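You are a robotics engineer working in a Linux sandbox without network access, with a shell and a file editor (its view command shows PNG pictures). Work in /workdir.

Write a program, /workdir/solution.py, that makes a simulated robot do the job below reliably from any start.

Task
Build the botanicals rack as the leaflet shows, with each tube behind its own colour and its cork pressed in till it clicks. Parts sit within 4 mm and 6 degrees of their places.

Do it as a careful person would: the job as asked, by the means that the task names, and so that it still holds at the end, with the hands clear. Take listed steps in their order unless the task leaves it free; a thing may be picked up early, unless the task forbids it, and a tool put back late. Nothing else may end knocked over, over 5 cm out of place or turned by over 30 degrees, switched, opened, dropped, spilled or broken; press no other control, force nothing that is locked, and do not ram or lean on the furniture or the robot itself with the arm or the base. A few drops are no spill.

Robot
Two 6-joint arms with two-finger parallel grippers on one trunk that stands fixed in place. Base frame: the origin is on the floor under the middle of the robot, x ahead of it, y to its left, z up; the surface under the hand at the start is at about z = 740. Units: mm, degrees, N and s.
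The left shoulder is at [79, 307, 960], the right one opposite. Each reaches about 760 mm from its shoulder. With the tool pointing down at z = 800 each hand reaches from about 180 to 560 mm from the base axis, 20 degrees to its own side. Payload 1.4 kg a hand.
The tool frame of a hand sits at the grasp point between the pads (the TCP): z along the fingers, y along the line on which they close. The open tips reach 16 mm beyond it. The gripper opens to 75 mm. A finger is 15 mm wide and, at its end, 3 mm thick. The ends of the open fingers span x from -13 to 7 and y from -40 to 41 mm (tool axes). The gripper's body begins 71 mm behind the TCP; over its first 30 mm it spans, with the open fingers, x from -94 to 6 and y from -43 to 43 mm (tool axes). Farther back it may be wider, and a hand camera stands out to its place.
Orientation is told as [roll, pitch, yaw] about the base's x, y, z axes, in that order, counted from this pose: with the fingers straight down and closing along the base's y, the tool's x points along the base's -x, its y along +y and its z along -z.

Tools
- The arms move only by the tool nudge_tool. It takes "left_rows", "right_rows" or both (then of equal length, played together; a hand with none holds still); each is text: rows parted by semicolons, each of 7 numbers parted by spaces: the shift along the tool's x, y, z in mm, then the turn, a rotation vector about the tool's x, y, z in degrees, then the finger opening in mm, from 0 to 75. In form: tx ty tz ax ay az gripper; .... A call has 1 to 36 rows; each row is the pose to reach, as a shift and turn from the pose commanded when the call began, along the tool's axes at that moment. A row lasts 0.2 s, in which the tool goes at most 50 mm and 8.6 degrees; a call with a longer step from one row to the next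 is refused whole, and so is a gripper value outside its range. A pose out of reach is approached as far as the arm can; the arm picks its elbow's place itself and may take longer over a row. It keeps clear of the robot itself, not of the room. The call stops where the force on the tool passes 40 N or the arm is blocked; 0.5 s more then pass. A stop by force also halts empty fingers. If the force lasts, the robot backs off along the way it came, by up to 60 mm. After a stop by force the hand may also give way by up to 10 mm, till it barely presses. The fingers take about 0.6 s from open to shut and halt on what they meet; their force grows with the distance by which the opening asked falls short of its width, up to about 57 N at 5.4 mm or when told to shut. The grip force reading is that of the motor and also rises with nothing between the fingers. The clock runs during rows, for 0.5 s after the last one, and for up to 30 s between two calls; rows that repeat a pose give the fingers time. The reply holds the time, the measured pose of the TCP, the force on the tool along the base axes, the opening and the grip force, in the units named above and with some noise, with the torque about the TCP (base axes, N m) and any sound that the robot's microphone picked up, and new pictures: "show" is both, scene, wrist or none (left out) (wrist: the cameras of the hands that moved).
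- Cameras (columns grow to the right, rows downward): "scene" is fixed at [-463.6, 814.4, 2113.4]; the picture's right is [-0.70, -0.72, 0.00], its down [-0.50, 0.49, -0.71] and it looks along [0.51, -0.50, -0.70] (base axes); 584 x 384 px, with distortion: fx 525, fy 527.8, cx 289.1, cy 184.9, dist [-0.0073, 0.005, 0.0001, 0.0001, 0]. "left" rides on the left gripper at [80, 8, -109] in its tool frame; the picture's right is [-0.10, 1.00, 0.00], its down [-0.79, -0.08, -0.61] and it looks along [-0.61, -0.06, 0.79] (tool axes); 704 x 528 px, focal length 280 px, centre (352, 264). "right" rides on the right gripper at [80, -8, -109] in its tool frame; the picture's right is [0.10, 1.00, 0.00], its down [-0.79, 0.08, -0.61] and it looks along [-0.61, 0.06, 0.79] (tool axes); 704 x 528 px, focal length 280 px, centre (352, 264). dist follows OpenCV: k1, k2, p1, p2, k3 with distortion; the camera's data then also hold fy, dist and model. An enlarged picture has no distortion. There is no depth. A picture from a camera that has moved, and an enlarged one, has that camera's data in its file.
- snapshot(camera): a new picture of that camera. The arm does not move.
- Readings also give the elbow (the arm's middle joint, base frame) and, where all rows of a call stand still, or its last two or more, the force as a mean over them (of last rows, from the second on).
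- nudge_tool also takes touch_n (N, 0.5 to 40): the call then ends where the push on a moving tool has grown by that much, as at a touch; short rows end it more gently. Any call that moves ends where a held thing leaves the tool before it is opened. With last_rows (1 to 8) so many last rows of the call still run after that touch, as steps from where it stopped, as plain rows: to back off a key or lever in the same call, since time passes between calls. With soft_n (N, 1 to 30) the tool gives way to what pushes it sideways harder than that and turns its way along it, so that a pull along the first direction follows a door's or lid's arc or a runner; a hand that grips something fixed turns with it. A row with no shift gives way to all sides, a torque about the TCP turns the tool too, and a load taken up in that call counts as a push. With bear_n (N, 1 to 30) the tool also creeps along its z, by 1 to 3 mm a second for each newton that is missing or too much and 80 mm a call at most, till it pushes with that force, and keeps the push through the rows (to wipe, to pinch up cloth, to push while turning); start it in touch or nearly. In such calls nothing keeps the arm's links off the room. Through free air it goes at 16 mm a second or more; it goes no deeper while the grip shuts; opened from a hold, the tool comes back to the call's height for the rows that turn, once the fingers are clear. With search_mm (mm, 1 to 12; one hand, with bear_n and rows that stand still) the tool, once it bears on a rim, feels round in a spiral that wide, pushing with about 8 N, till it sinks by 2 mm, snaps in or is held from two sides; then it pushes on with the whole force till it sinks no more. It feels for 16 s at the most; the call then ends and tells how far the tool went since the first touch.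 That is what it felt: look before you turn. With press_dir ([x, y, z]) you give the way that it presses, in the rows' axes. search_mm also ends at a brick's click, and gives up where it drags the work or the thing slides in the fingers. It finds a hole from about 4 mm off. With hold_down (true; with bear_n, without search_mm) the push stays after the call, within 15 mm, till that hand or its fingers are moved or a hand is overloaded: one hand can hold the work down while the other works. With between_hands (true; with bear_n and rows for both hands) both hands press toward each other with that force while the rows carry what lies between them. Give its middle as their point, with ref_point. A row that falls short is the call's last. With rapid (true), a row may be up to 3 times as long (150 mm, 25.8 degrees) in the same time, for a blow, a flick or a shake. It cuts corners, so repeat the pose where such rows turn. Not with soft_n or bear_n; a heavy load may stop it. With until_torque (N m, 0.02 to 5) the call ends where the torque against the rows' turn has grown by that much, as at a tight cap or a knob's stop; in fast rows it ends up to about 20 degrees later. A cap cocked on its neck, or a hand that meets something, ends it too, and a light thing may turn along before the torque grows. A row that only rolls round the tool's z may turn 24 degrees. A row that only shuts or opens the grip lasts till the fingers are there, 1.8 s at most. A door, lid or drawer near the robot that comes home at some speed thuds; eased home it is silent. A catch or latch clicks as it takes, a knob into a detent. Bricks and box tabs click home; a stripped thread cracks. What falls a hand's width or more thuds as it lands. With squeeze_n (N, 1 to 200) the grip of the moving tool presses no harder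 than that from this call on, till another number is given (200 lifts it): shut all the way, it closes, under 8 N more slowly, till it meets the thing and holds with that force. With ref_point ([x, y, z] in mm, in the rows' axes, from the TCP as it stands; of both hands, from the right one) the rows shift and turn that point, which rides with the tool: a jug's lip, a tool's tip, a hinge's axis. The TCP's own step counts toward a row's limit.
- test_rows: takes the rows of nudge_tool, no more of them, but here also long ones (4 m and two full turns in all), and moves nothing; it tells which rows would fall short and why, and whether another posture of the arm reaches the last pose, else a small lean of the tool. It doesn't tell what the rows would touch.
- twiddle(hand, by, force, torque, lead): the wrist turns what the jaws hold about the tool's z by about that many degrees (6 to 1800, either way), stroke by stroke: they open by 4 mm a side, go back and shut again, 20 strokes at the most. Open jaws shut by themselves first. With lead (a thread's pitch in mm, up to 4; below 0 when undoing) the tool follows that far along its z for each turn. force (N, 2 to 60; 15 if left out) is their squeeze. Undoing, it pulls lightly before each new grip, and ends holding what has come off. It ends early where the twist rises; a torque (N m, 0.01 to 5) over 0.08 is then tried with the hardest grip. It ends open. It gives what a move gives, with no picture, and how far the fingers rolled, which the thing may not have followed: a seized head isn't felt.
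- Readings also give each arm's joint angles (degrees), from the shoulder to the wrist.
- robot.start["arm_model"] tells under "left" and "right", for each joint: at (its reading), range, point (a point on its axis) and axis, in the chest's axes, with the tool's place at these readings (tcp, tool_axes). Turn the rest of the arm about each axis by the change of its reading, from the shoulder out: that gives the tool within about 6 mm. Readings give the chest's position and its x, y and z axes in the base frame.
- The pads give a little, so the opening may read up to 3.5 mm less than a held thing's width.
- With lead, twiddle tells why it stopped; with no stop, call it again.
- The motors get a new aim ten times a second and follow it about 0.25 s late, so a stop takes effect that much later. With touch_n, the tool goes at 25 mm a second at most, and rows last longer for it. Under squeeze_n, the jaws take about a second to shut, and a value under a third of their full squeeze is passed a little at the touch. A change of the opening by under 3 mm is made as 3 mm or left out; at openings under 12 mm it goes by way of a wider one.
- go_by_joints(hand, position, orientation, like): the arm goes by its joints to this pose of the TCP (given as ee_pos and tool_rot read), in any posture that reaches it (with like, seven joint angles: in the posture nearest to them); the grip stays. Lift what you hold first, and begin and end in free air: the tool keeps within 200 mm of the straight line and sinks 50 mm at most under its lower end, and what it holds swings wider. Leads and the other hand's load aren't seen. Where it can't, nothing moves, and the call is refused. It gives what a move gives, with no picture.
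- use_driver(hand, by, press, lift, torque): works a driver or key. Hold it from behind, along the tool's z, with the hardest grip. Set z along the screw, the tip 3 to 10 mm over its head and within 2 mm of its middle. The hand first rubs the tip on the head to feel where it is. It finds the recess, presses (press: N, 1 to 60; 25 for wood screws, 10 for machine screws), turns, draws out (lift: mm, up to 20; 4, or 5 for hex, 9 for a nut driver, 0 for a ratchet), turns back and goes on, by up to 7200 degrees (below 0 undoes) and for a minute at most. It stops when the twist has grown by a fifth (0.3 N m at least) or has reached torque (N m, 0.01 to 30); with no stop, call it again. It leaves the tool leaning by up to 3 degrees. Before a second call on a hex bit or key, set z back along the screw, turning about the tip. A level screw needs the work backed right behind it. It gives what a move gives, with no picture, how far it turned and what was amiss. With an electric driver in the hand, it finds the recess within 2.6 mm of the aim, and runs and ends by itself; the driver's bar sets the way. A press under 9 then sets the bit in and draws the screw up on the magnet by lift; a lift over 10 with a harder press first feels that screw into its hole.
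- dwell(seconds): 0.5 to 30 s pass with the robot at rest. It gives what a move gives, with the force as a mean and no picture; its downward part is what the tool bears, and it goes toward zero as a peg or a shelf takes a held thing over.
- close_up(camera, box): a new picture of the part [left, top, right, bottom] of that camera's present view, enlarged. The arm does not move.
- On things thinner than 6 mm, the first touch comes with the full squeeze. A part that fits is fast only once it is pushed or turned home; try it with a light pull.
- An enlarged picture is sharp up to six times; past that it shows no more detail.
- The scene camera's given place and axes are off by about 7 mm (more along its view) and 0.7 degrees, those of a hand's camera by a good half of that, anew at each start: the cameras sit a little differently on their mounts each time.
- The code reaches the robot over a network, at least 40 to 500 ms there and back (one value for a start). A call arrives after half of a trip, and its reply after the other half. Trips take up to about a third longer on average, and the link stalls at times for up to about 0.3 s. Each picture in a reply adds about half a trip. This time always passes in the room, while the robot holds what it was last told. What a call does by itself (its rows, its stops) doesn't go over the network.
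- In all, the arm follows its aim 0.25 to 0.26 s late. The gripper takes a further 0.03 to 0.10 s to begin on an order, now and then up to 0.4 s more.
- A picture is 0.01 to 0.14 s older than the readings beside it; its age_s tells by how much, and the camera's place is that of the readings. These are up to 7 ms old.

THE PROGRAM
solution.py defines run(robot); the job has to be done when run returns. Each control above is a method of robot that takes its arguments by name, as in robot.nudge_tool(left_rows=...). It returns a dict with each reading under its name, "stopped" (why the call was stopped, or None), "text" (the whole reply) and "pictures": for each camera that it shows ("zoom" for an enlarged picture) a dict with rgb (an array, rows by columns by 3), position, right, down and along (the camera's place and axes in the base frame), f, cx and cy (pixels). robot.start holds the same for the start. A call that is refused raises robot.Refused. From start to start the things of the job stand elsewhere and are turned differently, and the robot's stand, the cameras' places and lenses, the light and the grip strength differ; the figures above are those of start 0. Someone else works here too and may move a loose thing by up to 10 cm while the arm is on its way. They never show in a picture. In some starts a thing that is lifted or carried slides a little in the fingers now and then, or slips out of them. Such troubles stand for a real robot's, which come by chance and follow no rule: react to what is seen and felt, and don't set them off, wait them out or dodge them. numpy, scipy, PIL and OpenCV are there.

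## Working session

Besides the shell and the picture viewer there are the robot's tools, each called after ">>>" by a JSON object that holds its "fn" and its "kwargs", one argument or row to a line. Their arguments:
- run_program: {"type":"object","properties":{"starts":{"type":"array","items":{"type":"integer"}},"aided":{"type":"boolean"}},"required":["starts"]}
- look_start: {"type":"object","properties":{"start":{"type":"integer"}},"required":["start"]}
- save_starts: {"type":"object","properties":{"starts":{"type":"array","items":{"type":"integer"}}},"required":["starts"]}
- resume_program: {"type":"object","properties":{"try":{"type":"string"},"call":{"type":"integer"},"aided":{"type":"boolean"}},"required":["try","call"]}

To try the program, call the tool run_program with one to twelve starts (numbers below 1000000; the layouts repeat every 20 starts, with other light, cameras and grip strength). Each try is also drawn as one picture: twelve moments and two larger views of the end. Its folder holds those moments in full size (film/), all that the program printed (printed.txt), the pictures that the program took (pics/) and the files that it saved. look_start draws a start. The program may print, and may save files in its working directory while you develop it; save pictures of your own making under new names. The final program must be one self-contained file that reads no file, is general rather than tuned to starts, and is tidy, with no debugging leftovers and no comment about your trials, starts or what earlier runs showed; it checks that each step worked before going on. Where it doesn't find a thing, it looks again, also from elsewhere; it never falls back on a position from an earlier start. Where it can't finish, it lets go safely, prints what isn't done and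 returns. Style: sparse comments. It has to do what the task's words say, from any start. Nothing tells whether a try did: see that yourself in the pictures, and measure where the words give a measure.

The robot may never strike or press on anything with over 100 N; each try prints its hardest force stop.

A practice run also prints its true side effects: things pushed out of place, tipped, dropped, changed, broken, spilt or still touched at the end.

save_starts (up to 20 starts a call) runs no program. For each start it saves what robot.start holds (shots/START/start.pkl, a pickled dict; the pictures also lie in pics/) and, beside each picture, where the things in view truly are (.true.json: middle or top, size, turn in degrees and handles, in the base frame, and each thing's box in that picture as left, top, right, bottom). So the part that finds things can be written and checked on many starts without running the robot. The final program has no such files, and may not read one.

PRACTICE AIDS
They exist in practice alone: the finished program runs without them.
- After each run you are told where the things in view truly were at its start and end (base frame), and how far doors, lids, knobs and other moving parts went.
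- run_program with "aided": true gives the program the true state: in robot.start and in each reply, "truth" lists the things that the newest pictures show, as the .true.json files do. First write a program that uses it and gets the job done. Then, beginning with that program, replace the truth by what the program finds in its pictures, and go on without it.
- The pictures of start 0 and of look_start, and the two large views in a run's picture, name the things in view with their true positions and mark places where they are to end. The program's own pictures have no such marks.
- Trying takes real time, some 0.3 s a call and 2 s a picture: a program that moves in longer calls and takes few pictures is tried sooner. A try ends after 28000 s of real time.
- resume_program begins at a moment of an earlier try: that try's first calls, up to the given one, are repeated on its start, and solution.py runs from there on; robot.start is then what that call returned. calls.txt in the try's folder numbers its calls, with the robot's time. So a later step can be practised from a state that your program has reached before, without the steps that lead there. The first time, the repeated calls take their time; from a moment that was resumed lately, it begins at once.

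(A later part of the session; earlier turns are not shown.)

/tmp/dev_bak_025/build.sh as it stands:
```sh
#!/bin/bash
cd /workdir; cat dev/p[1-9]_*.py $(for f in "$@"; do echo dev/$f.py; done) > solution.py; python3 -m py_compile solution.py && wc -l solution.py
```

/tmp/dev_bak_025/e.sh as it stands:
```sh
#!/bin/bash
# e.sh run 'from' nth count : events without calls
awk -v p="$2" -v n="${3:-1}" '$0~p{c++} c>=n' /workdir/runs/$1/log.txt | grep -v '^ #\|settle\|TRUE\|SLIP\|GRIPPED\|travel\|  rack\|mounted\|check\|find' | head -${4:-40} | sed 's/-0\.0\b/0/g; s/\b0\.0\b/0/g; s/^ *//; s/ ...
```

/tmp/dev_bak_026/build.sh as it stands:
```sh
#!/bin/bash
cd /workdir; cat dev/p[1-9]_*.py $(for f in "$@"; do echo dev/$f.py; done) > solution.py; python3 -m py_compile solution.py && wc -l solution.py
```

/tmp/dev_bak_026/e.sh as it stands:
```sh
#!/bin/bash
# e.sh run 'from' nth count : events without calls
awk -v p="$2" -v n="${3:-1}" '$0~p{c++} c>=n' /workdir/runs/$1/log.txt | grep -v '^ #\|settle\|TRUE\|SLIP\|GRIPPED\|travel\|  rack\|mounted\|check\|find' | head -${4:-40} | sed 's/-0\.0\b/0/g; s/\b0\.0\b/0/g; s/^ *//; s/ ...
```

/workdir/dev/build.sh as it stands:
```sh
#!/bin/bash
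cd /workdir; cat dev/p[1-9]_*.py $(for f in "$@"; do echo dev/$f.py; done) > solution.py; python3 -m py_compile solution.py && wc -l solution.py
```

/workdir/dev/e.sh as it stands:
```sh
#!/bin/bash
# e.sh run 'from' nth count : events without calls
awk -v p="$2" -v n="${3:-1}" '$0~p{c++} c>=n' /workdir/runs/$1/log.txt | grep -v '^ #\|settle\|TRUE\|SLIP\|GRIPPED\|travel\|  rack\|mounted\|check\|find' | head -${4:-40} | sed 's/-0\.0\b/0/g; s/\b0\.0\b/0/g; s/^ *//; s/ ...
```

>>> {"fn": "resume_program", "kwargs": {
  "try": "026_start115",
  "call": 477,
  "aided": true
}}

```text
start 115: the program ran to its end; ended at 864 s after 49 calls; force stops 0; side effects: none; picture: runs/029_start115/film.png
truly, at the start (base frame, mm): slate rack base middle [494.0, -17.0, 752.0], turned -68.0 degrees; rack side middle [381.0, 192.0, 786.0], turned -117.0 degrees; rack side middle [355.0, 312.0, 786.0], turned -100.0 degrees; holed rail middle [324.0, -116.0, 746.0], turned 86.0 degrees; juniper tube middle [496.0, -295.0, 807.0], turned -87.0 degrees; coriander tube middle [433.0, -243.0, 807.0], turned -87.0 degrees; pink pepper tube middle [499.0, -350.0, 807.0], turned -87.0 degrees; lemon peel tube middle [439.0, -352.0, 807.0], turned -87.0 degrees; cardamom tube middle [436.0, -298.0, 807.0], turned -87.0 degrees; pestle middle [493.0, -240.0, 813.0], turned -87.0 degrees; cork middle [460.0, 193.0, 753.0], turned -93.0 degrees; cork middle [435.0, 248.0, 753.0], turned -79.0 degrees; cork middle [374.0, 356.0, 753.0], turned 98.0 degrees; cork middle [620.0, 191.0, 753.0], turned -100.0 degrees; cork middle [620.0, 275.0, 753.0], turned -62.0 degrees; filling block middle [466.0, -296.0, 758.0], turned -87.0 degrees
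truly, at the end (base frame, mm): slate rack base middle [494.0, -16.0, 752.0], turned -68.0 degrees; rack side middle [442.0, 114.0, 796.0], turned -68.0 degrees; rack side middle [547.0, -146.0, 796.0], turned -68.0 degrees; holed rail middle [494.0, -16.0, 832.0], turned 112.0 degrees; juniper tube middle [455.0, 80.0, 812.0], turned -57.0 degrees; coriander tube middle [470.0, 41.0, 812.0], turned -57.0 degrees; pink pepper tube middle [485.0, 3.0, 812.0], turned -48.0 degrees; lemon peel tube middle [501.0, -37.0, 812.0], turned -47.0 degrees; cardamom tube middle [517.0, -75.0, 812.0], turned -69.0 degrees; pestle middle [493.0, -240.0, 813.0], turned -87.0 degrees; cork middle [460.0, 193.0, 753.0], turned -93.0 degrees; cork middle [435.0, 248.0, 753.0], turned -79.0 degrees; cork middle [374.0, 356.0, 753.0], turned 98.0 degrees; cork middle [517.0, -75.0, 876.0], turned -128.0 degrees; cork middle [620.0, 275.0, 753.0], turned -62.0 degrees; leaflet middle [726.0, -115.0, 873.0], turned -90.0 degrees
/workdir/runs/026_start115/ck477.pkl
```

```bash
cd /workdir; r=$(ls runs | tail -1); dev/e.sh $r 'at 9' 1 50 70; grep 'TRUE holed' runs/$r/log.txt
```

```text
at 9 [-0.3 -0.1 0 -0.3 0.3 19.0]|c [-0.3 0.3 17.0] [-0.3 -0.1 0.9] [-0.3 -0.1 0]|c [-0.5 -0.2 13.5] [0.2 0.1 1.5] [-0.3 0 0]|c [-0.5 -0.3 12.3] [0.5 0.4 -0.2] [-0.2 0 0]|c [-0.5 0.1 9.5] [0.3 0.2 -0.4] [-0.2 0 0]|c [0.3 0.2 6.3] [-0.1 -0.1 -0.3] [-0.2 -0.1 0]|c [0.4 0.1 2.7] [0.3 -0.2 0.3] [-0.2 -0.1 -0.1]|c [0.2 0 -0.6] [-0.3 -0.1 0.6] [-0.1 -0.1 0.1]|c [0.4 1.2 -2.2] [0 -1.2 -0.7] [0.1 -0.1 0]|lean [-1.8 2.0 -5.7] 0.20|lean [-1.4 2.0 -8.1] -0.01|press 6 [0.2 -0.1] [-0.8 -1.1] -0.08 False|press 8 [0.3 0.1] [-0.5 -1.8] -0.38 False|press 10 [0.3 0.4] [-0.6 -1.4] -0.04 False|press 12 [0.4 0.6] [-0.6 -1.3]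 -0.09 False|press 14 [0.5 0.8] [-0.1 -2.1] 0.03 False|press 16 [0.6 1.1] [-0.7 -1.4] 0.12 False|press 18 [0.7 1.3] [-0.9 -2.9] 0.70 True|OPEN cork [-0.4 0.4] [-1.9 1.4 -2.3]|
   TRUE holed rail [494.0 -17.0 832.0] 112.00 [826.0, 838.0]
```

>>> {"fn": "resume_program", "kwargs": {
  "try": "026_start111",
  "call": 27,
  "aided": true
}}

```text
start 111: the program ran to its end; ended at 131 s after 57 calls; force stops 0; side effects: none; picture: runs/030_start111/film.png
truly, at the start (base frame, mm): slate rack base middle [460.0, -34.0, 752.0], turned -81.0 degrees; rack side middle [324.0, 231.0, 786.0], turned -63.0 degrees; rack side middle [331.0, 283.0, 786.0], turned -94.0 degrees; holed rail middle [317.0, 7.0, 746.0], turned 87.0 degrees; juniper tube middle [435.0, -358.0, 807.0], turned -98.0 degrees; coriander tube middle [383.0, -295.0, 807.0], turned -98.0 degrees; pink pepper tube middle [427.0, -412.0, 807.0], turned -98.0 degrees; lemon peel tube middle [368.0, -404.0, 807.0], turned -98.0 degrees; cardamom tube middle [375.0, -350.0, 807.0], turned -98.0 degrees; pestle middle [442.0, -303.0, 813.0], turned -98.0 degrees; cork middle [583.0, 146.0, 753.0], turned 92.0 degrees; cork middle [606.0, 240.0, 753.0], turned -51.0 degrees; cork middle [394.0, 248.0, 753.0], turned -93.0 degrees; cork middle [474.0, 183.0, 753.0], turned -41.0 degrees; cork middle [442.0, 290.0, 753.0], turned -171.0 degrees; filling block middle [405.0, -354.0, 758.0], turned -98.0 degrees
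truly, at the end (base frame, mm): slate rack base middle [460.0, -34.0, 752.0], turned -81.0 degrees; rack side middle [482.0, -173.0, 796.0], turned -81.0 degrees; rack side middle [331.0, 283.0, 786.0], turned -94.0 degrees; holed rail middle [317.0, 7.0, 746.0], turned 87.0 degrees; juniper tube middle [435.0, -358.0, 807.0], turned -98.0 degrees; coriander tube middle [383.0, -295.0, 807.0], turned -98.0 degrees; pink pepper tube middle [427.0, -412.0, 807.0], turned -98.0 degrees; lemon peel tube middle [368.0, -404.0, 807.0], turned -98.0 degrees; cardamom tube middle [375.0, -350.0, 807.0], turned -98.0 degrees; pestle middle [442.0, -303.0, 813.0], turned -98.0 degrees; cork middle [583.0, 146.0, 753.0], turned 92.0 degrees; cork middle [606.0, 240.0, 753.0], turned -51.0 degrees; cork middle [394.0, 248.0, 753.0], turned -93.0 degrees; cork middle [474.0, 183.0, 753.0], turned -41.0 degrees; cork middle [442.0, 290.0, 753.0], turned -171.0 degrees; filling block middle [405.0, -354.0, 758.0], turned -98.0 degrees
/workdir/runs/026_start111/ck27.pkl
```

```bash
cd /workdir; r=$(ls runs | tail -1); dev/e.sh $r 'at 9' 1 50 70
```

```text
at 9 [0.1 -0.1 -0.2 -0.1 0 22.8]|c [-0.1 0 22.8] [0.5 -0.9 -1.0] [0.1 -0.1 -0.2]|c [-0.2 -0.2 20.3] [0.1 -0.8 -1.5] [0.2 -0.1 -0.1]|c [-0.2 -0.2 17.7] [0.4 -0.6 -1.9] [0.2 -0.1 -0.2]|c [-0.5 -0.1 13.7] [0 -0.5 -0.9] [0.2 -0.1 0]|c [-0.4 -0.1 11.5] [0.7 -0.3 -1.7] [0.2 -0.1 -0.1]|c [-0.5 -0.5 8.5] [0.7 -0.1 -1.8] [0 -0.1 -0.1]|lean [-4.0 -1.4 -7.2] -0.47|@5 blocked|F [0 -10.0] [0 0] [-0.5 3.8 9.0]|F [0 -10.0] [0.2 -0.8] [-0.4 4.2 9.4]|F [0 -10.0] [0.2 -1.6] [-0.3 4.7 9.6]|F [0 -10.0] [0.1 -2.4] [-0.8 4.3 9.9]|F [0 -10.0] [0.4 -2.8] [-0.3 4.4 10.1]|F [0 -10.0] [0.2 -3.5] [-0.6 4.1 10.5]|F [0 -10.0] [0.3 -3.9] [-0.5 3.1 10.3]|F [0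 -10.0] [0.3 -4.1] [-0.5 1.5 10.3]|F [0 -10.0] [0.4 -4.1] [-0.2 -1.7 8.7]|F [0 -10.0] [0.3 -3.4] [-0.4 -1.8 8.1]|F [0 -10.0] [0.3 -4.0] [-0.6 -1.9 8.0]|F [0 -10.0] [0.4 -4.5] [-0.4 -1.9 7.5]|F [0 4.0] [0 0] [0.4 -4.7 4.5]|CAUGHT side [0.5 -5.0 3.8]|c [0.5 -5.0 3.8] [-0.4 -6.6 -4.6] [-0.2 -0.1 0.1]|c [0.3 -5.3 1.6] [0 -6.4 -5.4] [-0.4 -0.1 0.2]|c [0.7 -3.4 1.8] [0.4 -4.2 -3.5] [0.3 -0.1 0.3]|lean [-5.7 -1.5 -8.0] 0.64|OPEN side [0 -0.5] [-2.9 -1.6 1.0]|SEATED side 0.74 0.77 0.49 174 [0.9 0 0.3 0.2 -1.3 1.1]|@6 seated|
```

```bash
cd /workdir; dev/build.sh dbg; cat > dev/sum.sh <<'E'
#!/bin/bash
for d in /workdir/runs/$1_*; do echo "${d##*_start}: blk $(grep -c 'blocked' $d/log.txt) home $(grep -c 'press 6 ' $d/log.txt) | $(grep 'TROUBLE\|Traceback' $d/log.txt | sed 's/TROUBLE //; s/the //' | uniq -c | sed 's/^ *1 //; s/^ *//' | head -${2:-5} | tr '\n' ';' | cut -c1-220)"; done
E
chmod +x dev/sum.sh
```

```text
2015 solution.py
```

>>> {"fn": "run_program", "kwargs": {
  "starts": [116,117,118,119,120,121,132,133,129,131,135,124],
  "aided": true
}}

```text
start 116: the program ran to its end; ended at 1301 s after 817 calls; force stops 0; side effects: none; picture: runs/031_start116/film.png
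truly, at the start (base frame, mm): slate rack base middle [505.0, -3.0, 752.0], turned -90.0 degrees; rack side middle [335.0, 220.0, 786.0], turned -106.0 degrees; rack side middle [405.0, 254.0, 786.0], turned -81.0 degrees; holed rail middle [356.0, 15.0, 746.0], turned -90.0 degrees; juniper tube middle [410.0, -360.0, 807.0], turned -90.0 degrees; coriander tube middle [350.0, -305.0, 807.0], turned -90.0 degrees; pink pepper tube middle [411.0, -415.0, 807.0], turned -90.0 degrees; lemon peel tube middle [351.0, -415.0, 807.0], turned -90.0 degrees; cardamom tube middle [350.0, -360.0, 807.0], turned -90.0 degrees; pestle middle [410.0, -305.0, 813.0], turned -90.0 degrees; cork middle [422.0, 140.0, 753.0], turned -91.0 degrees; cork middle [478.0, 249.0, 753.0], turned -64.0 degrees; cork middle [399.0, 333.0, 753.0], turned -92.0 degrees; cork middle [579.0, 203.0, 753.0], turned -30.0 degrees; cork middle [648.0, 196.0, 753.0], turned 79.0 degrees; filling block middle [380.0, -360.0, 758.0], turned -90.0 degrees
truly, at the end (base frame, mm): slate rack base middle [505.0, -3.0, 752.0], turned -90.0 degrees; rack side middle [504.0, 137.0, 796.0], turned -90.0 degrees; rack side middle [504.0, -143.0, 796.0], turned -90.0 degrees; holed rail middle [504.0, -3.0, 832.0], turned -90.0 degrees; juniper tube middle [504.0, 102.0, 812.0], turned 31.0 degrees; coriander tube middle [504.0, 60.0, 812.0], turned 23.0 degrees; pink pepper tube middle [504.0, 19.0, 812.0], turned -61.0 degrees; lemon peel tube middle [504.0, -23.0, 812.0], turned -92.0 degrees; cardamom tube middle [504.0, -67.0, 812.0], turned 12.0 degrees; pestle middle [505.0, -110.0, 818.0], turned -31.0 degrees; cork middle [504.0, -67.0, 876.0], turned -100.0 degrees; cork middle [504.0, -23.0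, 876.0], turned -94.0 degrees; cork middle [504.0, 60.0, 876.0], turned -133.0 degrees; cork middle [504.0, 19.0, 876.0], turned -39.0 degrees; cork middle [504.0, 102.0, 876.0], turned 69.0 degrees; filling block middle [380.0, -360.0, 758.0], turned -90.0 degrees
Trouble: no clear way for the hand

start 117: the program ran to its end; ended at 1709 s after 823 calls; force stops 0; side effects: none; picture: runs/031_start117/film.png
truly, at the start (base frame, mm): slate rack base middle [460.0, -48.0, 752.0], turned 86.0 degrees; rack side middle [319.0, 110.0, 786.0], turned -84.0 degrees; rack side middle [345.0, 228.0, 786.0], turned -89.0 degrees; holed rail middle [289.0, -88.0, 746.0], turned -84.0 degrees; juniper tube middle [519.0, -365.0, 807.0], turned -101.0 degrees; coriander tube middle [470.0, -300.0, 807.0], turned -101.0 degrees; pink pepper tube middle [508.0, -419.0, 807.0], turned -101.0 degrees; lemon peel tube middle [449.0, -408.0, 807.0], turned -101.0 degrees; cardamom tube middle [460.0, -354.0, 807.0], turned -101.0 degrees; pestle middle [529.0, -311.0, 813.0], turned -101.0 degrees; cork middle [314.0, 151.0, 753.0], turned -99.0 degrees; cork middle [414.0, 207.0, 753.0], turned -81.0 degrees; cork middle [433.0, 304.0, 753.0], turned -52.0 degrees; cork middle [530.0, 152.0, 753.0], turned -108.0 degrees; cork middle [461.0, 185.0, 753.0], turned -83.0 degrees; curing dish middle [322.0, -835.0, 758.0], turned -90.0 degrees
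truly, at the end (base frame, mm): slate rack base middle [460.0, -48.0, 752.0], turned 86.0 degrees; rack side middle [450.0, -188.0, 796.0], turned -94.0 degrees; rack side middle [469.0, 92.0, 796.0], turned -94.0 degrees; holed rail middle [459.0, -47.0, 832.0], turned -94.0 degrees; juniper tube middle [452.0, -153.0, 812.0], turned -74.0 degrees; coriander tube middle [455.0, -110.0, 812.0], turned -85.0 degrees; pink pepper tube middle [458.0, -69.0, 812.0], turned -73.0 degrees; lemon peel tube middle [461.0, -26.0, 812.0], turned -44.0 degrees; cardamom tube middle [465.0, 15.0, 813.0], turned -52.0 degrees; pestle middle [466.0, 56.0, 818.0], turned -104.0 degrees; cork middle [452.0, -153.0, 876.0], turned -141.0 degrees; cork middle [461.0, -26.0, 876.0], turned -116.0 degrees; cork middle [458.0, -69.0, 876.0], turned -95.0 degrees; cork middle [464.0, 16.0, 876.0], turned -152.0 degrees; cork middle [455.0, -110.0, 876.0], turned -107.0 degrees; filling block middle [489.0, -359.0, 758.0], turned -101.0 degrees

start 118: the program ran to its end; ended at 1307 s after 782 calls; force stops 0; side effects: none; picture: runs/031_start118/film.png
truly, at the start (base frame, mm): slate rack base middle [520.0, -49.0, 752.0], turned 91.0 degrees; rack side middle [294.0, 178.0, 786.0], turned -117.0 degrees; rack side middle [341.0, 315.0, 786.0], turned -61.0 degrees; holed rail middle [340.0, -57.0, 746.0], turned 78.0 degrees; juniper tube middle [456.0, -338.0, 807.0], turned -86.0 degrees; coriander tube middle [392.0, -288.0, 807.0], turned -86.0 degrees; pink pepper tube middle [460.0, -393.0, 807.0], turned -86.0 degrees; lemon peel tube middle [401.0, -398.0, 807.0], turned -86.0 degrees; cardamom tube middle [396.0, -343.0, 807.0], turned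 -86.0 degrees; pestle middle [452.0, -283.0, 813.0], turned -86.0 degrees; cork middle [527.0, 169.0, 753.0], turned -149.0 degrees; cork middle [378.0, 183.0, 753.0], turned -117.0 degrees; cork middle [402.0, 264.0, 753.0], turned -84.0 degrees; cork middle [585.0, 222.0, 753.0], turned -55.0 degrees; cork middle [479.0, 255.0, 753.0], turned -122.0 degrees; filling block middle [426.0, -340.0, 758.0], turned -86.0 degrees
truly, at the end (base frame, mm): slate rack base middle [520.0, -49.0, 752.0], turned 91.0 degrees; rack side middle [523.0, -189.0, 796.0], turned 91.0 degrees; rack side middle [516.0, 91.0, 796.0], turned -89.0 degrees; holed rail middle [519.0, -48.0, 832.0], turned 91.0 degrees; juniper tube middle [522.0, -154.0, 812.0], turned -59.0 degrees; coriander tube middle [521.0, -111.0, 812.0], turned -69.0 degrees; pink pepper tube middle [520.0, -69.0, 812.0], turned -48.0 degrees; lemon peel tube middle [519.0, -28.0, 812.0], turned -39.0 degrees; cardamom tube middle [518.0, 15.0, 812.0], turned 11.0 degrees; pestle middle [517.0, 57.0, 818.0], turned -49.0 degrees; cork middle [519.0, -28.0, 876.0], turned -168.0 degrees; cork middle [522.0, -154.0, 876.0], turned -156.0 degrees; cork middle [518.0, 15.0, 876.0], turned -153.0 degrees; cork middle [521.0, -111.0, 876.0], turned -85.0 degrees; cork middle [520.0, -69.0, 876.0], turned -152.0 degrees; filling block middle [426.0, -340.0, 758.0], turned -86.0 degrees

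start 119: the program ran to its end; ended at 1497 s after 846 calls; force stops 0; side effects: none; picture: runs/031_start119/film.png
truly, at the start (base frame, mm): slate rack base middle [505.0, 13.0, 752.0], turned -85.0 degrees; rack side middle [340.0, 258.0, 786.0], turned -74.0 degrees; rack side middle [376.0, 364.0, 786.0], turned -89.0 degrees; holed rail middle [348.0, 10.0, 746.0], turned -100.0 degrees; juniper tube middle [477.0, -287.0, 807.0], turned -89.0 degrees; coriander tube middle [416.0, -234.0, 807.0], turned -89.0 degrees; pink pepper tube middle [478.0, -342.0, 807.0], turned -89.0 degrees; lemon peel tube middle [418.0, -343.0, 807.0], turned -89.0 degrees; cardamom tube middle [417.0, -288.0, 807.0], turned -89.0 degrees; pestle middle [476.0, -232.0, 813.0], turned -89.0 degrees; cork middle [409.0, 223.0, 753.0], turned -84.0 degrees; cork middle [353.0, 206.0, 753.0], turned -66.0 degrees; cork middle [576.0, 240.0, 753.0], turned -75.0 degrees; cork middle [500.0, 248.0, 753.0], turned -102.0 degrees; cork middle [470.0, 322.0, 753.0], turned -104.0 degrees; filling block middle [447.0, -288.0, 758.0], turned -89.0 degrees
truly, at the end (base frame, mm): slate rack base middle [505.0, 13.0, 752.0], turned -85.0 degrees; rack side middle [518.0, -127.0, 796.0], turned 95.0 degrees; rack side middle [491.0, 152.0, 796.0], turned -84.0 degrees; holed rail middle [504.0, 13.0, 832.0], turned -85.0 degrees; juniper tube middle [494.0, 118.0, 812.0], turned -54.0 degrees; coriander tube middle [499.0, 75.0, 813.0], turned -16.0 degrees; pink pepper tube middle [502.0, 34.0, 812.0], turned -32.0 degrees; lemon peel tube middle [506.0, -8.0, 812.0], turned -45.0 degrees; cardamom tube middle [511.0, -50.0, 812.0], turned -63.0 degrees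; pestle middle [514.0, -93.0, 818.0], turned -75.0 degrees; cork middle [506.0, -8.0, 876.0], turned -110.0 degrees; cork middle [511.0, -50.0, 876.0], turned -101.0 degrees; cork middle [494.0, 118.0, 876.0], turned -100.0 degrees; cork middle [499.0, 75.0, 876.0], turned -117.0 degrees; cork middle [502.0, 34.0, 876.0], turned -138.0 degrees; filling block middle [447.0, -288.0, 758.0], turned -89.0 degrees

start 120: the program ran to its end; ended at 1488 s after 918 calls; force stops 0; side effects: none; picture: runs/031_start120/film.png
truly, at the start (base frame, mm): slate rack base middle [469.0, -28.0, 752.0], turned -102.0 degrees; rack side middle [399.0, 212.0, 786.0], turned -101.0 degrees; rack side middle [338.0, 322.0, 786.0], turned -100.0 degrees; holed rail middle [324.0, -119.0, 746.0], turned 94.0 degrees; juniper tube middle [536.0, -380.0, 807.0], turned -111.0 degrees; coriander tube middle [499.0, -307.0, 807.0], turned -111.0 degrees; pink pepper tube middle [516.0, -431.0, 807.0], turned -111.0 degrees; lemon peel tube middle [460.0, -410.0, 807.0], turned -111.0 degrees; cardamom tube middle [479.0, -359.0, 807.0], turned -111.0 degrees; pestle middle [555.0, -328.0, 813.0], turned -111.0 degrees; cork middle [337.0, 188.0, 753.0], turned -62.0 degrees; cork middle [569.0, 173.0, 753.0], turned 175.0 degrees; cork middle [431.0, 274.0, 753.0], turned -100.0 degrees; cork middle [485.0, 176.0, 753.0], turned -85.0 degrees; cork middle [508.0, 226.0, 753.0], turned -76.0 degrees; curing dish middle [372.0, -785.0, 758.0], turned -90.0 degrees
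truly, at the end (base frame, mm): slate rack base middle [469.0, -28.0, 752.0], turned -102.0 degrees; rack side middle [498.0, 110.0, 796.0], turned -102.0 degrees; rack side middle [439.0, -164.0, 796.0], turned 78.0 degrees; holed rail middle [468.0, -28.0, 832.0], turned 78.0 degrees; juniper tube middle [490.0, 74.0, 812.0], turned -63.0 degrees; coriander tube middle [483.0, 33.0, 813.0], turned -65.0 degrees; pink pepper tube middle [472.0, -7.0, 812.0], turned -62.0 degrees; lemon peel tube middle [463.0, -48.0, 812.0], turned -71.0 degrees; cardamom tube middle [456.0, -89.0, 812.0], turned -64.0 degrees; pestle middle [446.0, -132.0, 818.0], turned -51.0 degrees; cork middle [456.0, -89.0, 876.0], turned -97.0 degrees; cork middle [472.0, -7.0, 876.0], turned 164.0 degrees; cork middle [463.0, -48.0, 876.0], turned -142.0 degrees; cork middle [490.0, 74.0, 876.0], turned -18.0 degrees; cork middle [482.0, 33.0, 876.0], turned -86.0 degrees; filling block middle [507.0, -369.0, 758.0], turned -111.0 degrees
Trouble: the cork does not go in

start 121: the program ran to its end; ended at 1516 s after 763 calls; force stops 0; side effects: none; picture: runs/031_start121/film.png
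truly, at the start (base frame, mm): slate rack base middle [406.0, -49.0, 752.0], turned -96.0 degrees; rack side middle [323.0, 171.0, 786.0], turned -79.0 degrees; rack side middle [325.0, 299.0, 786.0], turned -63.0 degrees; holed rail middle [278.0, -20.0, 746.0], turned -92.0 degrees; juniper tube middle [459.0, -361.0, 807.0], turned -102.0 degrees; coriander tube middle [412.0, -295.0, 807.0], turned -102.0 degrees; pink pepper tube middle [448.0, -415.0, 807.0], turned -102.0 degrees; lemon peel tube middle [389.0, -402.0, 807.0], turned -102.0 degrees; cardamom tube middle [401.0, -348.0, 807.0], turned -102.0 degrees; pestle middle [471.0, -307.0, 813.0], turned -102.0 degrees; cork middle [421.0, 175.0, 753.0], turned -99.0 degrees; cork middle [344.0, 225.0, 753.0], turned -81.0 degrees; cork middle [487.0, 331.0, 753.0], turned 104.0 degrees; cork middle [470.0, 166.0, 753.0], turned -98.0 degrees; cork middle [559.0, 265.0, 753.0], turned -75.0 degrees; filling block middle [430.0, -355.0, 758.0], turned -102.0 degrees
truly, at the end (base frame, mm): slate rack base middle [406.0, -49.0, 752.0], turned -96.0 degrees; rack side middle [420.0, 90.0, 796.0], turned -96.0 degrees; rack side middle [390.0, -188.0, 796.0], turned 85.0 degrees; holed rail middle [405.0, -49.0, 832.0], turned -96.0 degrees; juniper tube middle [416.0, 56.0, 812.0], turned -44.0 degrees; coriander tube middle [411.0, 14.0, 812.0], turned -57.0 degrees; pink pepper tube middle [407.0, -28.0, 812.0], turned -46.0 degrees; lemon peel tube middle [404.0, -70.0, 812.0], turned -66.0 degrees; cardamom tube middle [399.0, -111.0, 812.0], turned -76.0 degrees; pestle middle [393.0, -155.0, 818.0], turned -26.0 degrees; cork middle [399.0, -111.0, 876.0], turned -134.0 degrees; cork middle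 [411.0, 14.0, 876.0], turned -97.0 degrees; cork middle [407.0, -28.0, 876.0], turned 57.0 degrees; cork middle [404.0, -70.0, 876.0], turned -124.0 degrees; cork middle [416.0, 56.0, 876.0], turned 159.0 degrees; filling block middle [430.0, -355.0, 758.0], turned -102.0 degrees

start 132: the program ran to its end; ended at 1261 s after 776 calls; force stops 0; side effects: none; picture: runs/031_start132/film.png
truly, at the start (base frame, mm): slate rack base middle [426.0, 6.0, 752.0], turned -103.0 degrees; rack side middle [292.0, 216.0, 786.0], turned -106.0 degrees; rack side middle [267.0, 276.0, 786.0], turned -103.0 degrees; holed rail middle [269.0, 11.0, 746.0], turned -91.0 degrees; juniper tube middle [427.0, -294.0, 807.0], turned -119.0 degrees; coriander tube middle [401.0, -217.0, 807.0], turned -119.0 degrees; pink pepper tube middle [400.0, -342.0, 807.0], turned -119.0 degrees; lemon peel tube middle [348.0, -313.0, 807.0], turned -119.0 degrees; cardamom tube middle [374.0, -265.0, 807.0], turned -119.0 degrees; pestle middle [454.0, -246.0, 813.0], turned -119.0 degrees; cork middle [430.0, 207.0, 753.0], turned -72.0 degrees; cork middle [362.0, 255.0, 753.0], turned -79.0 degrees; cork middle [512.0, 387.0, 753.0], turned -79.0 degrees; cork middle [451.0, 257.0, 753.0], turned -83.0 degrees; cork middle [401.0, 328.0, 753.0], turned -70.0 degrees; filling block middle [401.0, -280.0, 758.0], turned -119.0 degrees
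truly, at the end (base frame, mm): slate rack base middle [426.0, 6.0, 752.0], turned -103.0 degrees; rack side middle [457.0, 142.0, 796.0], turned -103.0 degrees; rack side middle [394.0, -131.0, 796.0], turned 77.0 degrees; holed rail middle [425.0, 6.0, 832.0], turned -103.0 degrees; juniper tube middle [449.0, 108.0, 812.0], turned -54.0 degrees; coriander tube middle [441.0, 68.0, 812.0], turned -113.0 degrees; pink pepper tube middle [430.0, 27.0, 812.0], turned -73.0 degrees; lemon peel tube middle [420.0, -14.0, 812.0], turned -41.0 degrees; cardamom tube middle [411.0, -55.0, 812.0], turned -84.0 degrees; pestle middle [401.0, -98.0, 818.0], turned -63.0 degrees; cork middle [449.0, 108.0, 876.0], turned -24.0 degrees; cork middle [441.0, 68.0, 876.0], turned -103.0 degrees; cork middle [411.0, -55.0, 876.0], turned -131.0 degrees; cork middle [430.0, 27.0, 876.0], turned -107.0 degrees; cork middle [420.0, -14.0, 876.0], turned -121.0 degrees; filling block middle [401.0, -280.0, 758.0], turned -119.0 degrees

start 133: the program ran to its end; ended at 1598 s after 840 calls; force stops 0; side effects: none; picture: runs/031_start133/film.png
truly, at the start (base frame, mm): slate rack base middle [499.0, 6.0, 752.0], turned 89.0 degrees; rack side middle [346.0, 202.0, 786.0], turned -106.0 degrees; rack side middle [333.0, 274.0, 786.0], turned -78.0 degrees; holed rail middle [347.0, -22.0, 746.0], turned -82.0 degrees; juniper tube middle [520.0, -320.0, 807.0], turned -100.0 degrees; coriander tube middle [471.0, -255.0, 807.0], turned -100.0 degrees; pink pepper tube middle [511.0, -374.0, 807.0], turned -100.0 degrees; lemon peel tube middle [452.0, -364.0, 807.0], turned -100.0 degrees; pestle middle [530.0, -266.0, 813.0], turned -100.0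 degrees; cork middle [575.0, 249.0, 753.0], turned -128.0 degrees; cork middle [381.0, 332.0, 753.0], turned -95.0 degrees; cork middle [589.0, 328.0, 753.0], turned -53.0 degrees; cork middle [472.0, 261.0, 753.0], turned -63.0 degrees; cork middle [484.0, 360.0, 753.0], turned -96.0 degrees; curing dish middle [372.0, -735.0, 758.0], turned -90.0 degrees; filling block middle [491.0, -315.0, 758.0], turned -100.0 degrees
truly, at the end (base frame, mm): slate rack base middle [499.0, 6.0, 752.0], turned 89.0 degrees; rack side middle [500.0, 146.0, 796.0], turned -91.0 degrees; rack side middle [497.0, -134.0, 796.0], turned 89.0 degrees; holed rail middle [498.0, 7.0, 832.0], turned -91.0 degrees; juniper tube middle [497.0, -98.0, 812.0], turned -71.0 degrees; coriander tube middle [498.0, -57.0, 812.0], turned -86.0 degrees; pink pepper tube middle [498.0, -14.0, 812.0], turned -60.0 degrees; lemon peel tube middle [498.0, 28.0, 812.0], turned -52.0 degrees; cardamom tube middle [498.0, 70.0, 812.0], turned -60.0 degrees; pestle middle [501.0, 112.0, 818.0], turned -90.0 degrees; cork middle [498.0, -14.0, 876.0], turned -158.0 degrees; cork middle [498.0, 70.0, 876.0], turned -135.0 degrees; cork middle [498.0, -57.0, 876.0], turned -93.0 degrees; cork middle [498.0, 28.0, 876.0], turned -83.0 degrees; cork middle [497.0, -98.0, 876.0], turned -146.0 degrees; filling block middle [491.0, -315.0, 758.0], turned -100.0 degrees
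Trouble: no cork was found

start 129: the program ran to its end; ended at 1372 s after 820 calls; force stops 0; side effects: none; picture: runs/031_start129/film.png
truly, at the start (base frame, mm): slate rack base middle [500.0, 30.0, 752.0], turned 74.0 degrees; rack side middle [380.0, 263.0, 786.0], turned -58.0 degrees; rack side middle [393.0, 314.0, 786.0], turned -77.0 degrees; holed rail middle [335.0, -46.0, 746.0], turned -89.0 degrees; juniper tube middle [491.0, -270.0, 807.0], turned -114.0 degrees; coriander tube middle [459.0, -195.0, 807.0], turned -114.0 degrees; pink pepper tube middle [468.0, -320.0, 807.0], turned -114.0 degrees; lemon peel tube middle [413.0, -295.0, 807.0], turned -114.0 degrees; cardamom tube middle [436.0, -245.0, 807.0], turned -114.0 degrees; pestle middle [513.0, -219.0, 813.0], turned -114.0 degrees; cork middle [377.0, 187.0, 753.0], turned 12.0 degrees; cork middle [459.0, 259.0, 753.0], turned -91.0 degrees; cork middle [504.0, 401.0, 753.0], turned -98.0 degrees; cork middle [607.0, 273.0, 753.0], turned -91.0 degrees; cork middle [560.0, 362.0, 753.0], turned -59.0 degrees; curing dish middle [372.0, -735.0, 758.0], turned -90.0 degrees
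truly, at the end (base frame, mm): slate rack base middle [500.0, 30.0, 752.0], turned 74.0 degrees; rack side middle [462.0, -104.0, 796.0], turned -105.0 degrees; rack side middle [538.0, 165.0, 796.0], turned -106.0 degrees; holed rail middle [500.0, 30.0, 832.0], turned -106.0 degrees; juniper tube middle [472.0, -71.0, 812.0], turned -82.0 degrees; coriander tube middle [483.0, -31.0, 812.0], turned -94.0 degrees; pink pepper tube middle [494.0, 11.0, 812.0], turned -75.0 degrees; lemon peel tube middle [505.0, 51.0, 812.0], turned -126.0 degrees; cardamom tube middle [517.0, 91.0, 812.0], turned -33.0 degrees; pestle middle [529.0, 131.0, 818.0], turned -95.0 degrees; cork middle [472.0, -71.0, 876.0], turned -15.0 degrees; cork middle [517.0, 91.0, 876.0], turned -105.0 degrees; cork middle [505.0, 51.0, 876.0], turned -132.0 degrees; cork middle [494.0, 11.0, 876.0], turned -126.0 degrees; cork middle [483.0, -31.0, 876.0], turned -105.0 degrees; filling block middle [463.0, -257.0, 758.0], turned -114.0 degrees
Trouble: the rail is not where it was

start 131: the program ran to its end; ended at 1271 s after 785 calls; force stops 0; side effects: none; picture: runs/031_start131/film.png
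truly, at the start (base frame, mm): slate rack base middle [460.0, -34.0, 752.0], turned -81.0 degrees; rack side middle [324.0, 231.0, 786.0], turned -63.0 degrees; rack side middle [331.0, 283.0, 786.0], turned -94.0 degrees; holed rail middle [317.0, 7.0, 746.0], turned 87.0 degrees; juniper tube middle [435.0, -358.0, 807.0], turned -98.0 degrees; coriander tube middle [383.0, -295.0, 807.0], turned -98.0 degrees; pink pepper tube middle [427.0, -412.0, 807.0], turned -98.0 degrees; lemon peel tube middle [368.0, -404.0, 807.0], turned -98.0 degrees; cardamom tube middle [375.0, -350.0, 807.0], turned -98.0 degrees; pestle middle [442.0, -303.0, 813.0], turned -98.0 degrees; cork middle [583.0, 146.0, 753.0], turned 92.0 degrees; cork middle [606.0, 240.0, 753.0], turned -51.0 degrees; cork middle [394.0, 248.0, 753.0], turned -93.0 degrees; cork middle [474.0, 183.0, 753.0], turned -41.0 degrees; cork middle [442.0, 290.0, 753.0], turned -171.0 degrees; filling block middle [405.0, -354.0, 758.0], turned -98.0 degrees
truly, at the end (base frame, mm): slate rack base middle [459.0, -34.0, 752.0], turned -81.0 degrees; rack side middle [480.0, -172.0, 796.0], turned -81.0 degrees; rack side middle [437.0, 105.0, 796.0], turned -81.0 degrees; holed rail middle [458.0, -33.0, 832.0], turned 99.0 degrees; juniper tube middle [443.0, 71.0, 812.0], turned -60.0 degrees; coriander tube middle [449.0, 29.0, 812.0], turned -20.0 degrees; pink pepper tube middle [456.0, -12.0, 812.0], turned -40.0 degrees; lemon peel tube middle [462.0, -54.0, 812.0], turned -53.0 degrees; cardamom tube middle [468.0, -96.0, 812.0], turned -60.0 degrees; pestle middle [475.0, -137.0, 818.0], turned -81.0 degrees; cork middle [443.0, 71.0, 876.0], turned 117.0 degrees; cork middle [449.0,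 29.0, 876.0], turned -112.0 degrees; cork middle [468.0, -96.0, 876.0], turned -125.0 degrees; cork middle [456.0, -12.0, 876.0], turned -63.0 degrees; cork middle [462.0, -54.0, 876.0], turned 147.0 degrees; filling block middle [405.0, -354.0, 758.0], turned -98.0 degrees
Trouble: the cork is not where it was
Trouble: the cork is not where it was

start 135: the program ran to its end; ended at 1333 s after 794 calls; force stops 0; side effects: none; picture: runs/031_start135/film.png
truly, at the start (base frame, mm): slate rack base middle [494.0, -17.0, 752.0], turned -68.0 degrees; rack side middle [381.0, 192.0, 786.0], turned -117.0 degrees; rack side middle [355.0, 312.0, 786.0], turned -100.0 degrees; holed rail middle [324.0, -116.0, 746.0], turned 86.0 degrees; juniper tube middle [496.0, -295.0, 807.0], turned -87.0 degrees; coriander tube middle [433.0, -243.0, 807.0], turned -87.0 degrees; pink pepper tube middle [499.0, -350.0, 807.0], turned -87.0 degrees; lemon peel tube middle [439.0, -352.0, 807.0], turned -87.0 degrees; cardamom tube middle [436.0, -298.0, 807.0], turned -87.0 degrees; pestle middle [493.0, -240.0, 813.0], turned -87.0 degrees; cork middle [460.0, 193.0, 753.0], turned -93.0 degrees; cork middle [435.0, 248.0, 753.0], turned -79.0 degrees; cork middle [374.0, 356.0, 753.0], turned 98.0 degrees; cork middle [620.0, 191.0, 753.0], turned -100.0 degrees; cork middle [620.0, 275.0, 753.0], turned -62.0 degrees; filling block middle [466.0, -296.0, 758.0], turned -87.0 degrees
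truly, at the end (base frame, mm): slate rack base middle [494.0, -16.0, 752.0], turned -68.0 degrees; rack side middle [442.0, 114.0, 796.0], turned -68.0 degrees; rack side middle [547.0, -146.0, 796.0], turned -68.0 degrees; holed rail middle [493.0, -16.0, 832.0], turned 112.0 degrees; juniper tube middle [455.0, 81.0, 812.0], turned -59.0 degrees; coriander tube middle [470.0, 42.0, 812.0], turned -57.0 degrees; pink pepper tube middle [486.0, 4.0, 812.0], turned -45.0 degrees; lemon peel tube middle [502.0, -35.0, 812.0], turned -47.0 degrees; cardamom tube middle [517.0, -75.0, 812.0], turned -68.0 degrees; pestle middle [533.0, -114.0, 818.0], turned -58.0 degrees; cork middle [455.0, 81.0, 876.0], turned -152.0 degrees; cork middle [486.0, 4.0, 876.0], turned -107.0 degrees; cork middle [470.0, 42.0, 876.0], turned 49.0 degrees; cork middle [517.0, -75.0, 876.0], turned -127.0 degrees; cork middle [502.0, -35.0, 876.0], turned -99.0 degrees; filling block middle [466.0, -296.0, 758.0], turned -87.0 degrees

start 124: the program ran to its end; ended at 1330 s after 794 calls; force stops 0; side effects: none; picture: runs/031_start124/film.png
truly, at the start (base frame, mm): slate rack base middle [413.0, -100.0, 752.0], turned -70.0 degrees; rack side middle [350.0, 120.0, 786.0], turned -131.0 degrees; rack side middle [267.0, 159.0, 786.0], turned -104.0 degrees; holed rail middle [259.0, -154.0, 746.0], turned -89.0 degrees; juniper tube middle [453.0, -392.0, 807.0], turned -83.0 degrees; coriander tube middle [387.0, -345.0, 807.0], turned -83.0 degrees; pink pepper tube middle [460.0, -446.0, 807.0], turned -83.0 degrees; lemon peel tube middle [401.0, -454.0, 807.0], turned -83.0 degrees; cardamom tube middle [394.0, -399.0, 807.0], turned -83.0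 degrees; pestle middle [446.0, -337.0, 813.0], turned -83.0 degrees; cork middle [525.0, 171.0, 753.0], turned -64.0 degrees; cork middle [332.0, 186.0, 753.0], turned -61.0 degrees; cork middle [381.0, 281.0, 753.0], turned -88.0 degrees; cork middle [432.0, 207.0, 753.0], turned -101.0 degrees; cork middle [480.0, 277.0, 753.0], turned 9.0 degrees; curing dish middle [322.0, -835.0, 758.0], turned -90.0 degrees
truly, at the end (base frame, mm): slate rack base middle [413.0, -100.0, 752.0], turned -70.0 degrees; rack side middle [365.0, 31.0, 796.0], turned -70.0 degrees; rack side middle [460.0, -232.0, 796.0], turned 110.0 degrees; holed rail middle [411.0, -100.0, 832.0], turned 110.0 degrees; juniper tube middle [376.0, -1.0, 812.0], turned -38.0 degrees; coriander tube middle [390.0, -40.0, 812.0], turned -35.0 degrees; pink pepper tube middle [405.0, -81.0, 812.0], turned -32.0 degrees; lemon peel tube middle [419.0, -120.0, 812.0], turned -16.0 degrees; cardamom tube middle [434.0, -159.0, 812.0], turned -54.0 degrees; pestle middle [447.0, -199.0, 818.0], turned -50.0 degrees; cork middle [376.0, -1.0, 876.0], turned -22.0 degrees; cork middle [434.0, -159.0, 876.0], turned -100.0 degrees; cork middle [390.0, -40.0, 876.0], turned -136.0 degrees; cork middle [405.0, -81.0, 876.0], turned -140.0 degrees; cork middle [419.0, -120.0, 876.0], turned -40.0 degrees; filling block middle [423.0, -396.0, 758.0], turned -83.0 degrees
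```

```bash
cd /workdir; dev/sum.sh 031
```

```text
116: blk 5 home 5 | no clear way for hand;
117: blk 7 home 5 | 
118: blk 2 home 5 | 
119: blk 12 home 5 | 
120: blk 8 home 5 | cork does not go in;
121: blk 2 home 5 | 
124: blk 3 home 5 | 
129: blk 8 home 5 | rail is not where it was;
131: blk 2 home 5 | 2 cork is not where it was;
132: blk 3 home 5 | 
133: blk 5 home 5 | no cork was found;
135: blk 7 home 5 | 
```

```bash
cd /workdir; for s in 116 131 133; do echo "== $s"; grep -v '^ #\|settle\|  @' runs/031_start$s/log.txt | grep -B5 -A3 TROUBLE | cut -c1-110 | head -24; done; echo == 120;  grep -v '^ #\|settle\|  @\|TRUE\|rack' runs/031_start120/log.txt | grep -B62 TROUBLE | sed 's/-0\.0\b/0/g; s/\b0\.0\b/0/g; s/^ *//; s/^creep/c/; s/^feel/F/' | cut -c1-60 | (head -22; echo ...; tail -3) | tr '\n' '|'
```

```text
== 116
  colour [0.0 0.0 0.0 0.0 0.0 0.0]
  close blue 0.00 0 [0.4 -0.4 -0.0 0.0 0.0 0.0]
grasp miss [0.8 0.0 0.6] 24.10
   GRIPPED blue [-13.3 1.0 -1.6] z 809.65 w 24.10
   TRUE juniper tube [410.0 -360.0 843.0] -90.00 [780.0, 905.0]
TROUBLE no clear way for the hand
CK 223 True t 360.10 cpu 22.49
travel right [397.0 -347.0 993.0] [340.0 -430.0 1040.0] [340.0 -430.0 1000.0]
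   TRUE juniper tube [411.0 -359.0 939.0] -90.00 [876.0, 1002.0]
== 131
travel right [280.0 -430.0 1010.0]
travel left [577.0 153.0 809.0]
   TRUE cork [664.0 122.0 753.0] 107.00 [740.0, 766.0]
  refind cork 0.07
  stand cork 0.07 57 [-0.0 0.0 0.0 15.4 11.2 0.2]
TROUBLE the cork is not where it was
CK 442 True t 676.80 cpu 30.02
travel left [280.0 430.0 1010.0]
travel left [280.0 430.0 1010.0]
--
CK 656 False t 1042.40 cpu 61.69
PLAN cork left 25 17.94
travel left [442.0 33.0 949.0] [603.0 245.0 851.0] [603.0 245.0 811.0]
  refind cork 0.00
  stand cork 0.00 55 [-0.0 0.0 0.0 9.6 -2.5 -0.0]
TROUBLE the cork is not where it was
CK 660 True t 1049.50 cpu 62.19
travel left [280.0 430.0 1010.0]
travel left [280.0 430.0 1010.0]
== 133
   SLIP cork [3.5 1.5 6.9] z 869.25 w 25.50
   press 22 [-0.8 -0.2] [0.2 0.1] 0.17 True
   SLIP cork [2.8 -4.3 0.4] z 875.62 w 25.50
OPEN cork [-0.5 0.5] [-1.4 0.1 -1.5]
CK 710 False t 1332.70 cpu 69.69
TROUBLE no cork was found
CK 710 True t 1332.70 cpu 69.69
travel left [280.0 430.0 1010.0]
travel left [280.0 430.0 1010.0]
== 120
F [0 -6.0] [-0.2 -1.1] [0.3 -3.4 10.8]|F [0 -6.0] [-0.2 -1.2] [0.3 -4.6 10.8]|F [0 -6.0] [-0.3 -1.3] [-0.2 -6.0 10.8]|F [0 6.0] [0 0] [-0.3 -3.9 10.4]|F [0 6.0] [0 -0.2] [-0.3 -3.7 10.5]|F [0 6.0] [0.1 0.3] [0.5 -0.9 10.5]|F [0 6.0] [-0.3 -0.3] [0.4 -0.9 10.6]|F [0 6.0] [-0.3 0.4] [-0.5 1.6 10.6]|F [0 6.0] [0.1 0] [-0.2 1.5 10.7]|F [0 6.0] [0 0.6] [0.5 1.9 10.5]|F [0 6.0] [-0.2 1.0] [-0.9 4.7 11.1]|F [0 6.0] [0.3 0.5] [-0.1 4.2 11.0]|F [0 6.0] [0.3 1.2] [-0.1 6.8 11.1]|F [0 6.0] [0.3 0.8] [0.2 6.9 11.1]|F [1.5 5.0] [0 0] [0 5.3 10.8]|F [1.5 5.0] [0.4 0.2] [1.8 5.7 10.9]|F [1.5 5.0] [0.3 -0.1] [1.7 5.5 10.9]|F [1.5 -5.0] [0 0] [1.8 5.4 11.2]|F [1.5 -5.0] [-0.1 -0.6] [1.3 4.8 10.7]|F [1.5 -5.0] [0.1 -0.9] [1.2 1.7 10.8]|F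 [1.5 -5.0] [0.2 -0.3] [1.5 1.8 10.8]|F [1.5 -5.0] [0.1 -0.9] [1.5 0.4 10.8]|...|
```

```bash
cd /workdir; grep 'find\|tube [0-9]' runs/031_start116/log.txt | head -20 | cut -c1-60 | tr '\n' '|'; echo; grep -B12 'colour \[0.0 0.0 0.0' runs/031_start116/log.txt | grep -v '^ #' | head -12 | cut -c1-130; echo == 131; grep 'TRUE cork\|find cork' runs/031_start131/log.txt | grep -v '\[[0-9. -]* [789][6-9][0-9].0\]\| [89][0-9][0-9].0\] ' | cut -c1-50 | tr '\n' '|'; echo; echo == 120; n=$(grep -n TROUBLE runs/031_start120/log.txt | cut -d: -f1); head -$n runs/031_start120/log.txt | tac | awk '/PLAN/{print; exit} {print}' | tac | grep -v '^ #\|settle\|feel\|travel' | sed 's/-0\.0\b/0/g; s/\b0\.0\b/0/g; s/^ *//' | cut -c1-62 | head -52 | tr '\n' '|'
```

```text
  refind base 1.00 1.00 0.49 0.57 0.65 0.65 0.83 0.75 0.61 0|  find leaflet 1.52 [609.0 -115.0] -85.00|  find leaflet 0.90 [576.0 -22.8] -96.96|  find leaflet 0.82 [598.7 -206.5] -72.06|  find rail 1.82 [346.1 17.6] 90.00|  find rail 1.29 [345.8 -66.5] 89.88|  find rail 1.27 [346.2 101.7] 89.93|  find block 1.30 [371.1 -357.6] 90.27|  find block 0.68 [303.7 -329.4] 179.93|  find side 1.63 [395.4 257.7] 99.04|  find side 1.63 [325.4 224.1] 74.24|  find side 0.92 [327.3 -30.7] 179.30|  find side 0.86 [324.6 -14.0] 177.26|  find cork 1.77 [570.1 206.6] -0.00|  find cork 1.75 [642.2 200.9] -0.00|  find cork 1.74 [468.3 252.5] 0.00|  find cork 1.72 [412.4 143.3] 0.00|  find cork 1.63 [388.5 337.1] -0.00|  find cork 1.25 [338.0 221.2] -0.00|  find cork 1.11 [318.6 217.9] 0.00|
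  rack 0.88 643 [-0.5 -0.2 0.1 -0.8 0.4 -1.5]
SEATED rail 0.85 0.85 0.33 455 [0.9 -0.1 0.0 -0.2 -0.0 -0.3]
  @24 seated
CK 205 False t 325.80 cpu 20.61
PLAN blue right 45 14.16
travel right [401.0 -346.0 931.0] [401.0 -346.0 911.0]
  refind block 0.74 0.74
  @25 stand
  stand block 0.74 303 [-0.4 0.4 -0.3 -0.8 3.4 2.0]
  colour [0.0 0.0 0.0 0.0 0.0 0.0]
== 131
   TRUE cork [583.0 146.0 753.0] 92.00 [740.0, 766|   TRUE cork [606.0 240.0 753.0] -51.00 [740.0, 76|   TRUE cork [394.0 248.0 753.0] -93.00 [740.0, 76|   TRUE cork [474.0 183.0 753.0] -41.00 [740.0, 76|   TRUE cork [442.0 290.0 753.0] -171.00 [740.0, 7|  find cork 1.81 [443.6 295.5] -0.15|  find cork 1.75 [474.2 186.1] -0.00|  find cork 1.75 [608.0 243.8] -0.00|  find cork 1.75 [393.2 251.9] -0.01|  find cork 1.73 [585.8 149.7] -0.01|  find cork 1.22 [314.7 227.7] -0.00|  find cork 0.99 [319.5 283.4] -0.00|   TRUE cork [664.0 122.0 753.0] 107.00 [740.0, 76|  refind cork 0.07|  refind cork 0.95|  refind cork 0.94|  refind cork 0.97|  refind cork 0.93|  refind cork 0.12|  find cork 1.73 [609.2 244.0] 0.00|  find cork 1.72 [392.7 251.6] -0.00|  find cork 1.64 [443.5 294.3] 0.00|  refind cork 0.97|   TRUE cork [395.0 248.0 755.0] -93.00 [742.0, 76|  refind cork 0.96|  refind cork 0.96|  refind cork 0.89|  refind cork 0.00|  refind cork 0.12|  find cork 1.54 [669.4 125.9] -0.00|  refind cork 0.86|
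== 120
PLAN cork right 25 17.99|refind cork 0.84|@58 stand|stand cork 0.84 55 [-0.1 0 -1.4 1.4 3.4 -3.0]|@59 close|close cork 0.78 114 [-0.2 0.2 0 0.8 0.5 -0.1]|grasp miss [-1.0 -0.2 1.2] 25.90|GRIPPED cork [-2.2 -8.4 3.2] z 749.82 w 25.90|TRUE cork [336.0 186.0 785.0] -62.00 [772.0, 798.0]|TRUE cork [449.0 -92.0 938.0] -94.00 [925.0, 951.0]|TRUE cork [452.0 -91.0 946.0] -94.00 [933.0, 959.0]|SLIP cork [1.3 -7.8 0.5] z 945.68 w 25.90|TRUE cork [454.0 -90.0 928.0] -94.00 [915.0, 942.0]|rack 0.80 391 [0 0 -0.1 -0.4 0.1 0.4]|rack 0.79 481 [0.1 0 0 0.3 0 0.2]|mounted green 0.63 149 [0.2 0.8 0 0.3 0.1 -0.3]|held 0.89 36 1 [-1.8 0 0 -0.2 -0.1 0.4]|@60 held|at 36 [-1.8 -0.4 0.1 -1.2 5.8 51.3]|TRUE cork [451.0 -92.0 908.0] -94.00 [894.0, 922.0]|rack 0.81 393 [0 0.1 0 0.4 0.6 -0.6]|rack 0.79 452 [-0.1 0 0 0.1 0 -0.4]|mounted green 0.62 146 [0.5 0.9 0 0.2 0 -0.3]|held 0.84 73 2 [-1.6 0.1 0 -0.3 0.2 0.3]|@61 held|at 20 [-0.1 0.2 0 -1.0 2.6 31.8]|TRUE cork [450.0 -93.0 899.0] -94.00 [885.0, 914.0]|TRUE cork [450.0 -93.0 897.0] -94.00 [883.0, 912.0]|rack 0.79 423 [0.1 0 0 -0.3 0.3 0.2]|rack 0.79 452 [-0.1 0 0 0 0 -0.2]|mounted green 0.57 143 [0.6 0.9 0 0.4 -0.1 -0.5]|held 0.81 110 3 [-1.5 0.1 0 -0.3 0.3 0.3]|@62 held|at 9 [0.4 0.2 0 0 1.9 21.4]|creep [0 1.9 19.4] [1.1 -2.2 -2.8] [0.4 0.2 0]|TRUE cork [449.0 -94.0 893.0] -94.00 [879.0, 907.0]|creep [-0.1 -0.3 15.1] [1.6 -1.4 -1.7] [0.3 0.2 0]|creep [-0.2 0.6 13.7] [1.1 -1.9 -3.1] [0.6 0.2 0.1]|TRUE cork [450.0 -94.0 890.0] -94.00 [876.0, 905.0]|creep [-0.2 0.9 12.3] [1.5 -2.5 -4.6] [0.7 0.2 0]|TRUE cork [450.0 -93.0 888.0] -94.00 [874.0, 903.0]|creep [0 1.3 10.5] [1.2 -3.4 -5.7] [0.9 0.2 0.1]|TRUE cork [452.0 -93.0 889.0] -94.00 [874.0, 903.0]|@63 blocked|TRUE cork [448.0 -95.0 888.0] -94.00 [874.0, 903.0]|TRUE cork [446.0 -96.0 888.0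] -94.00 [874.0, 903.0]|TRUE cork [444.0 -97.0 888.0] -95.00 [874.0, 903.0]|TRUE holed rail [466.0 -30.0 832.0] 78.00 [826.0, 839.0]|TRUE holed rail [470.0 -27.0 832.0] 78.00 [826.0, 839.0]|TRUE lemon peel tube [464.0 -48.0 813.0] -73.00 [750.0, 875.0]|TRUE cardamom tube [458.0 -89.0 813.0] -64.00 [750.0, 876.0]|TRUE cork [453.0 -91.0 889.0] -94.00 [874.0, 904.0]|
```

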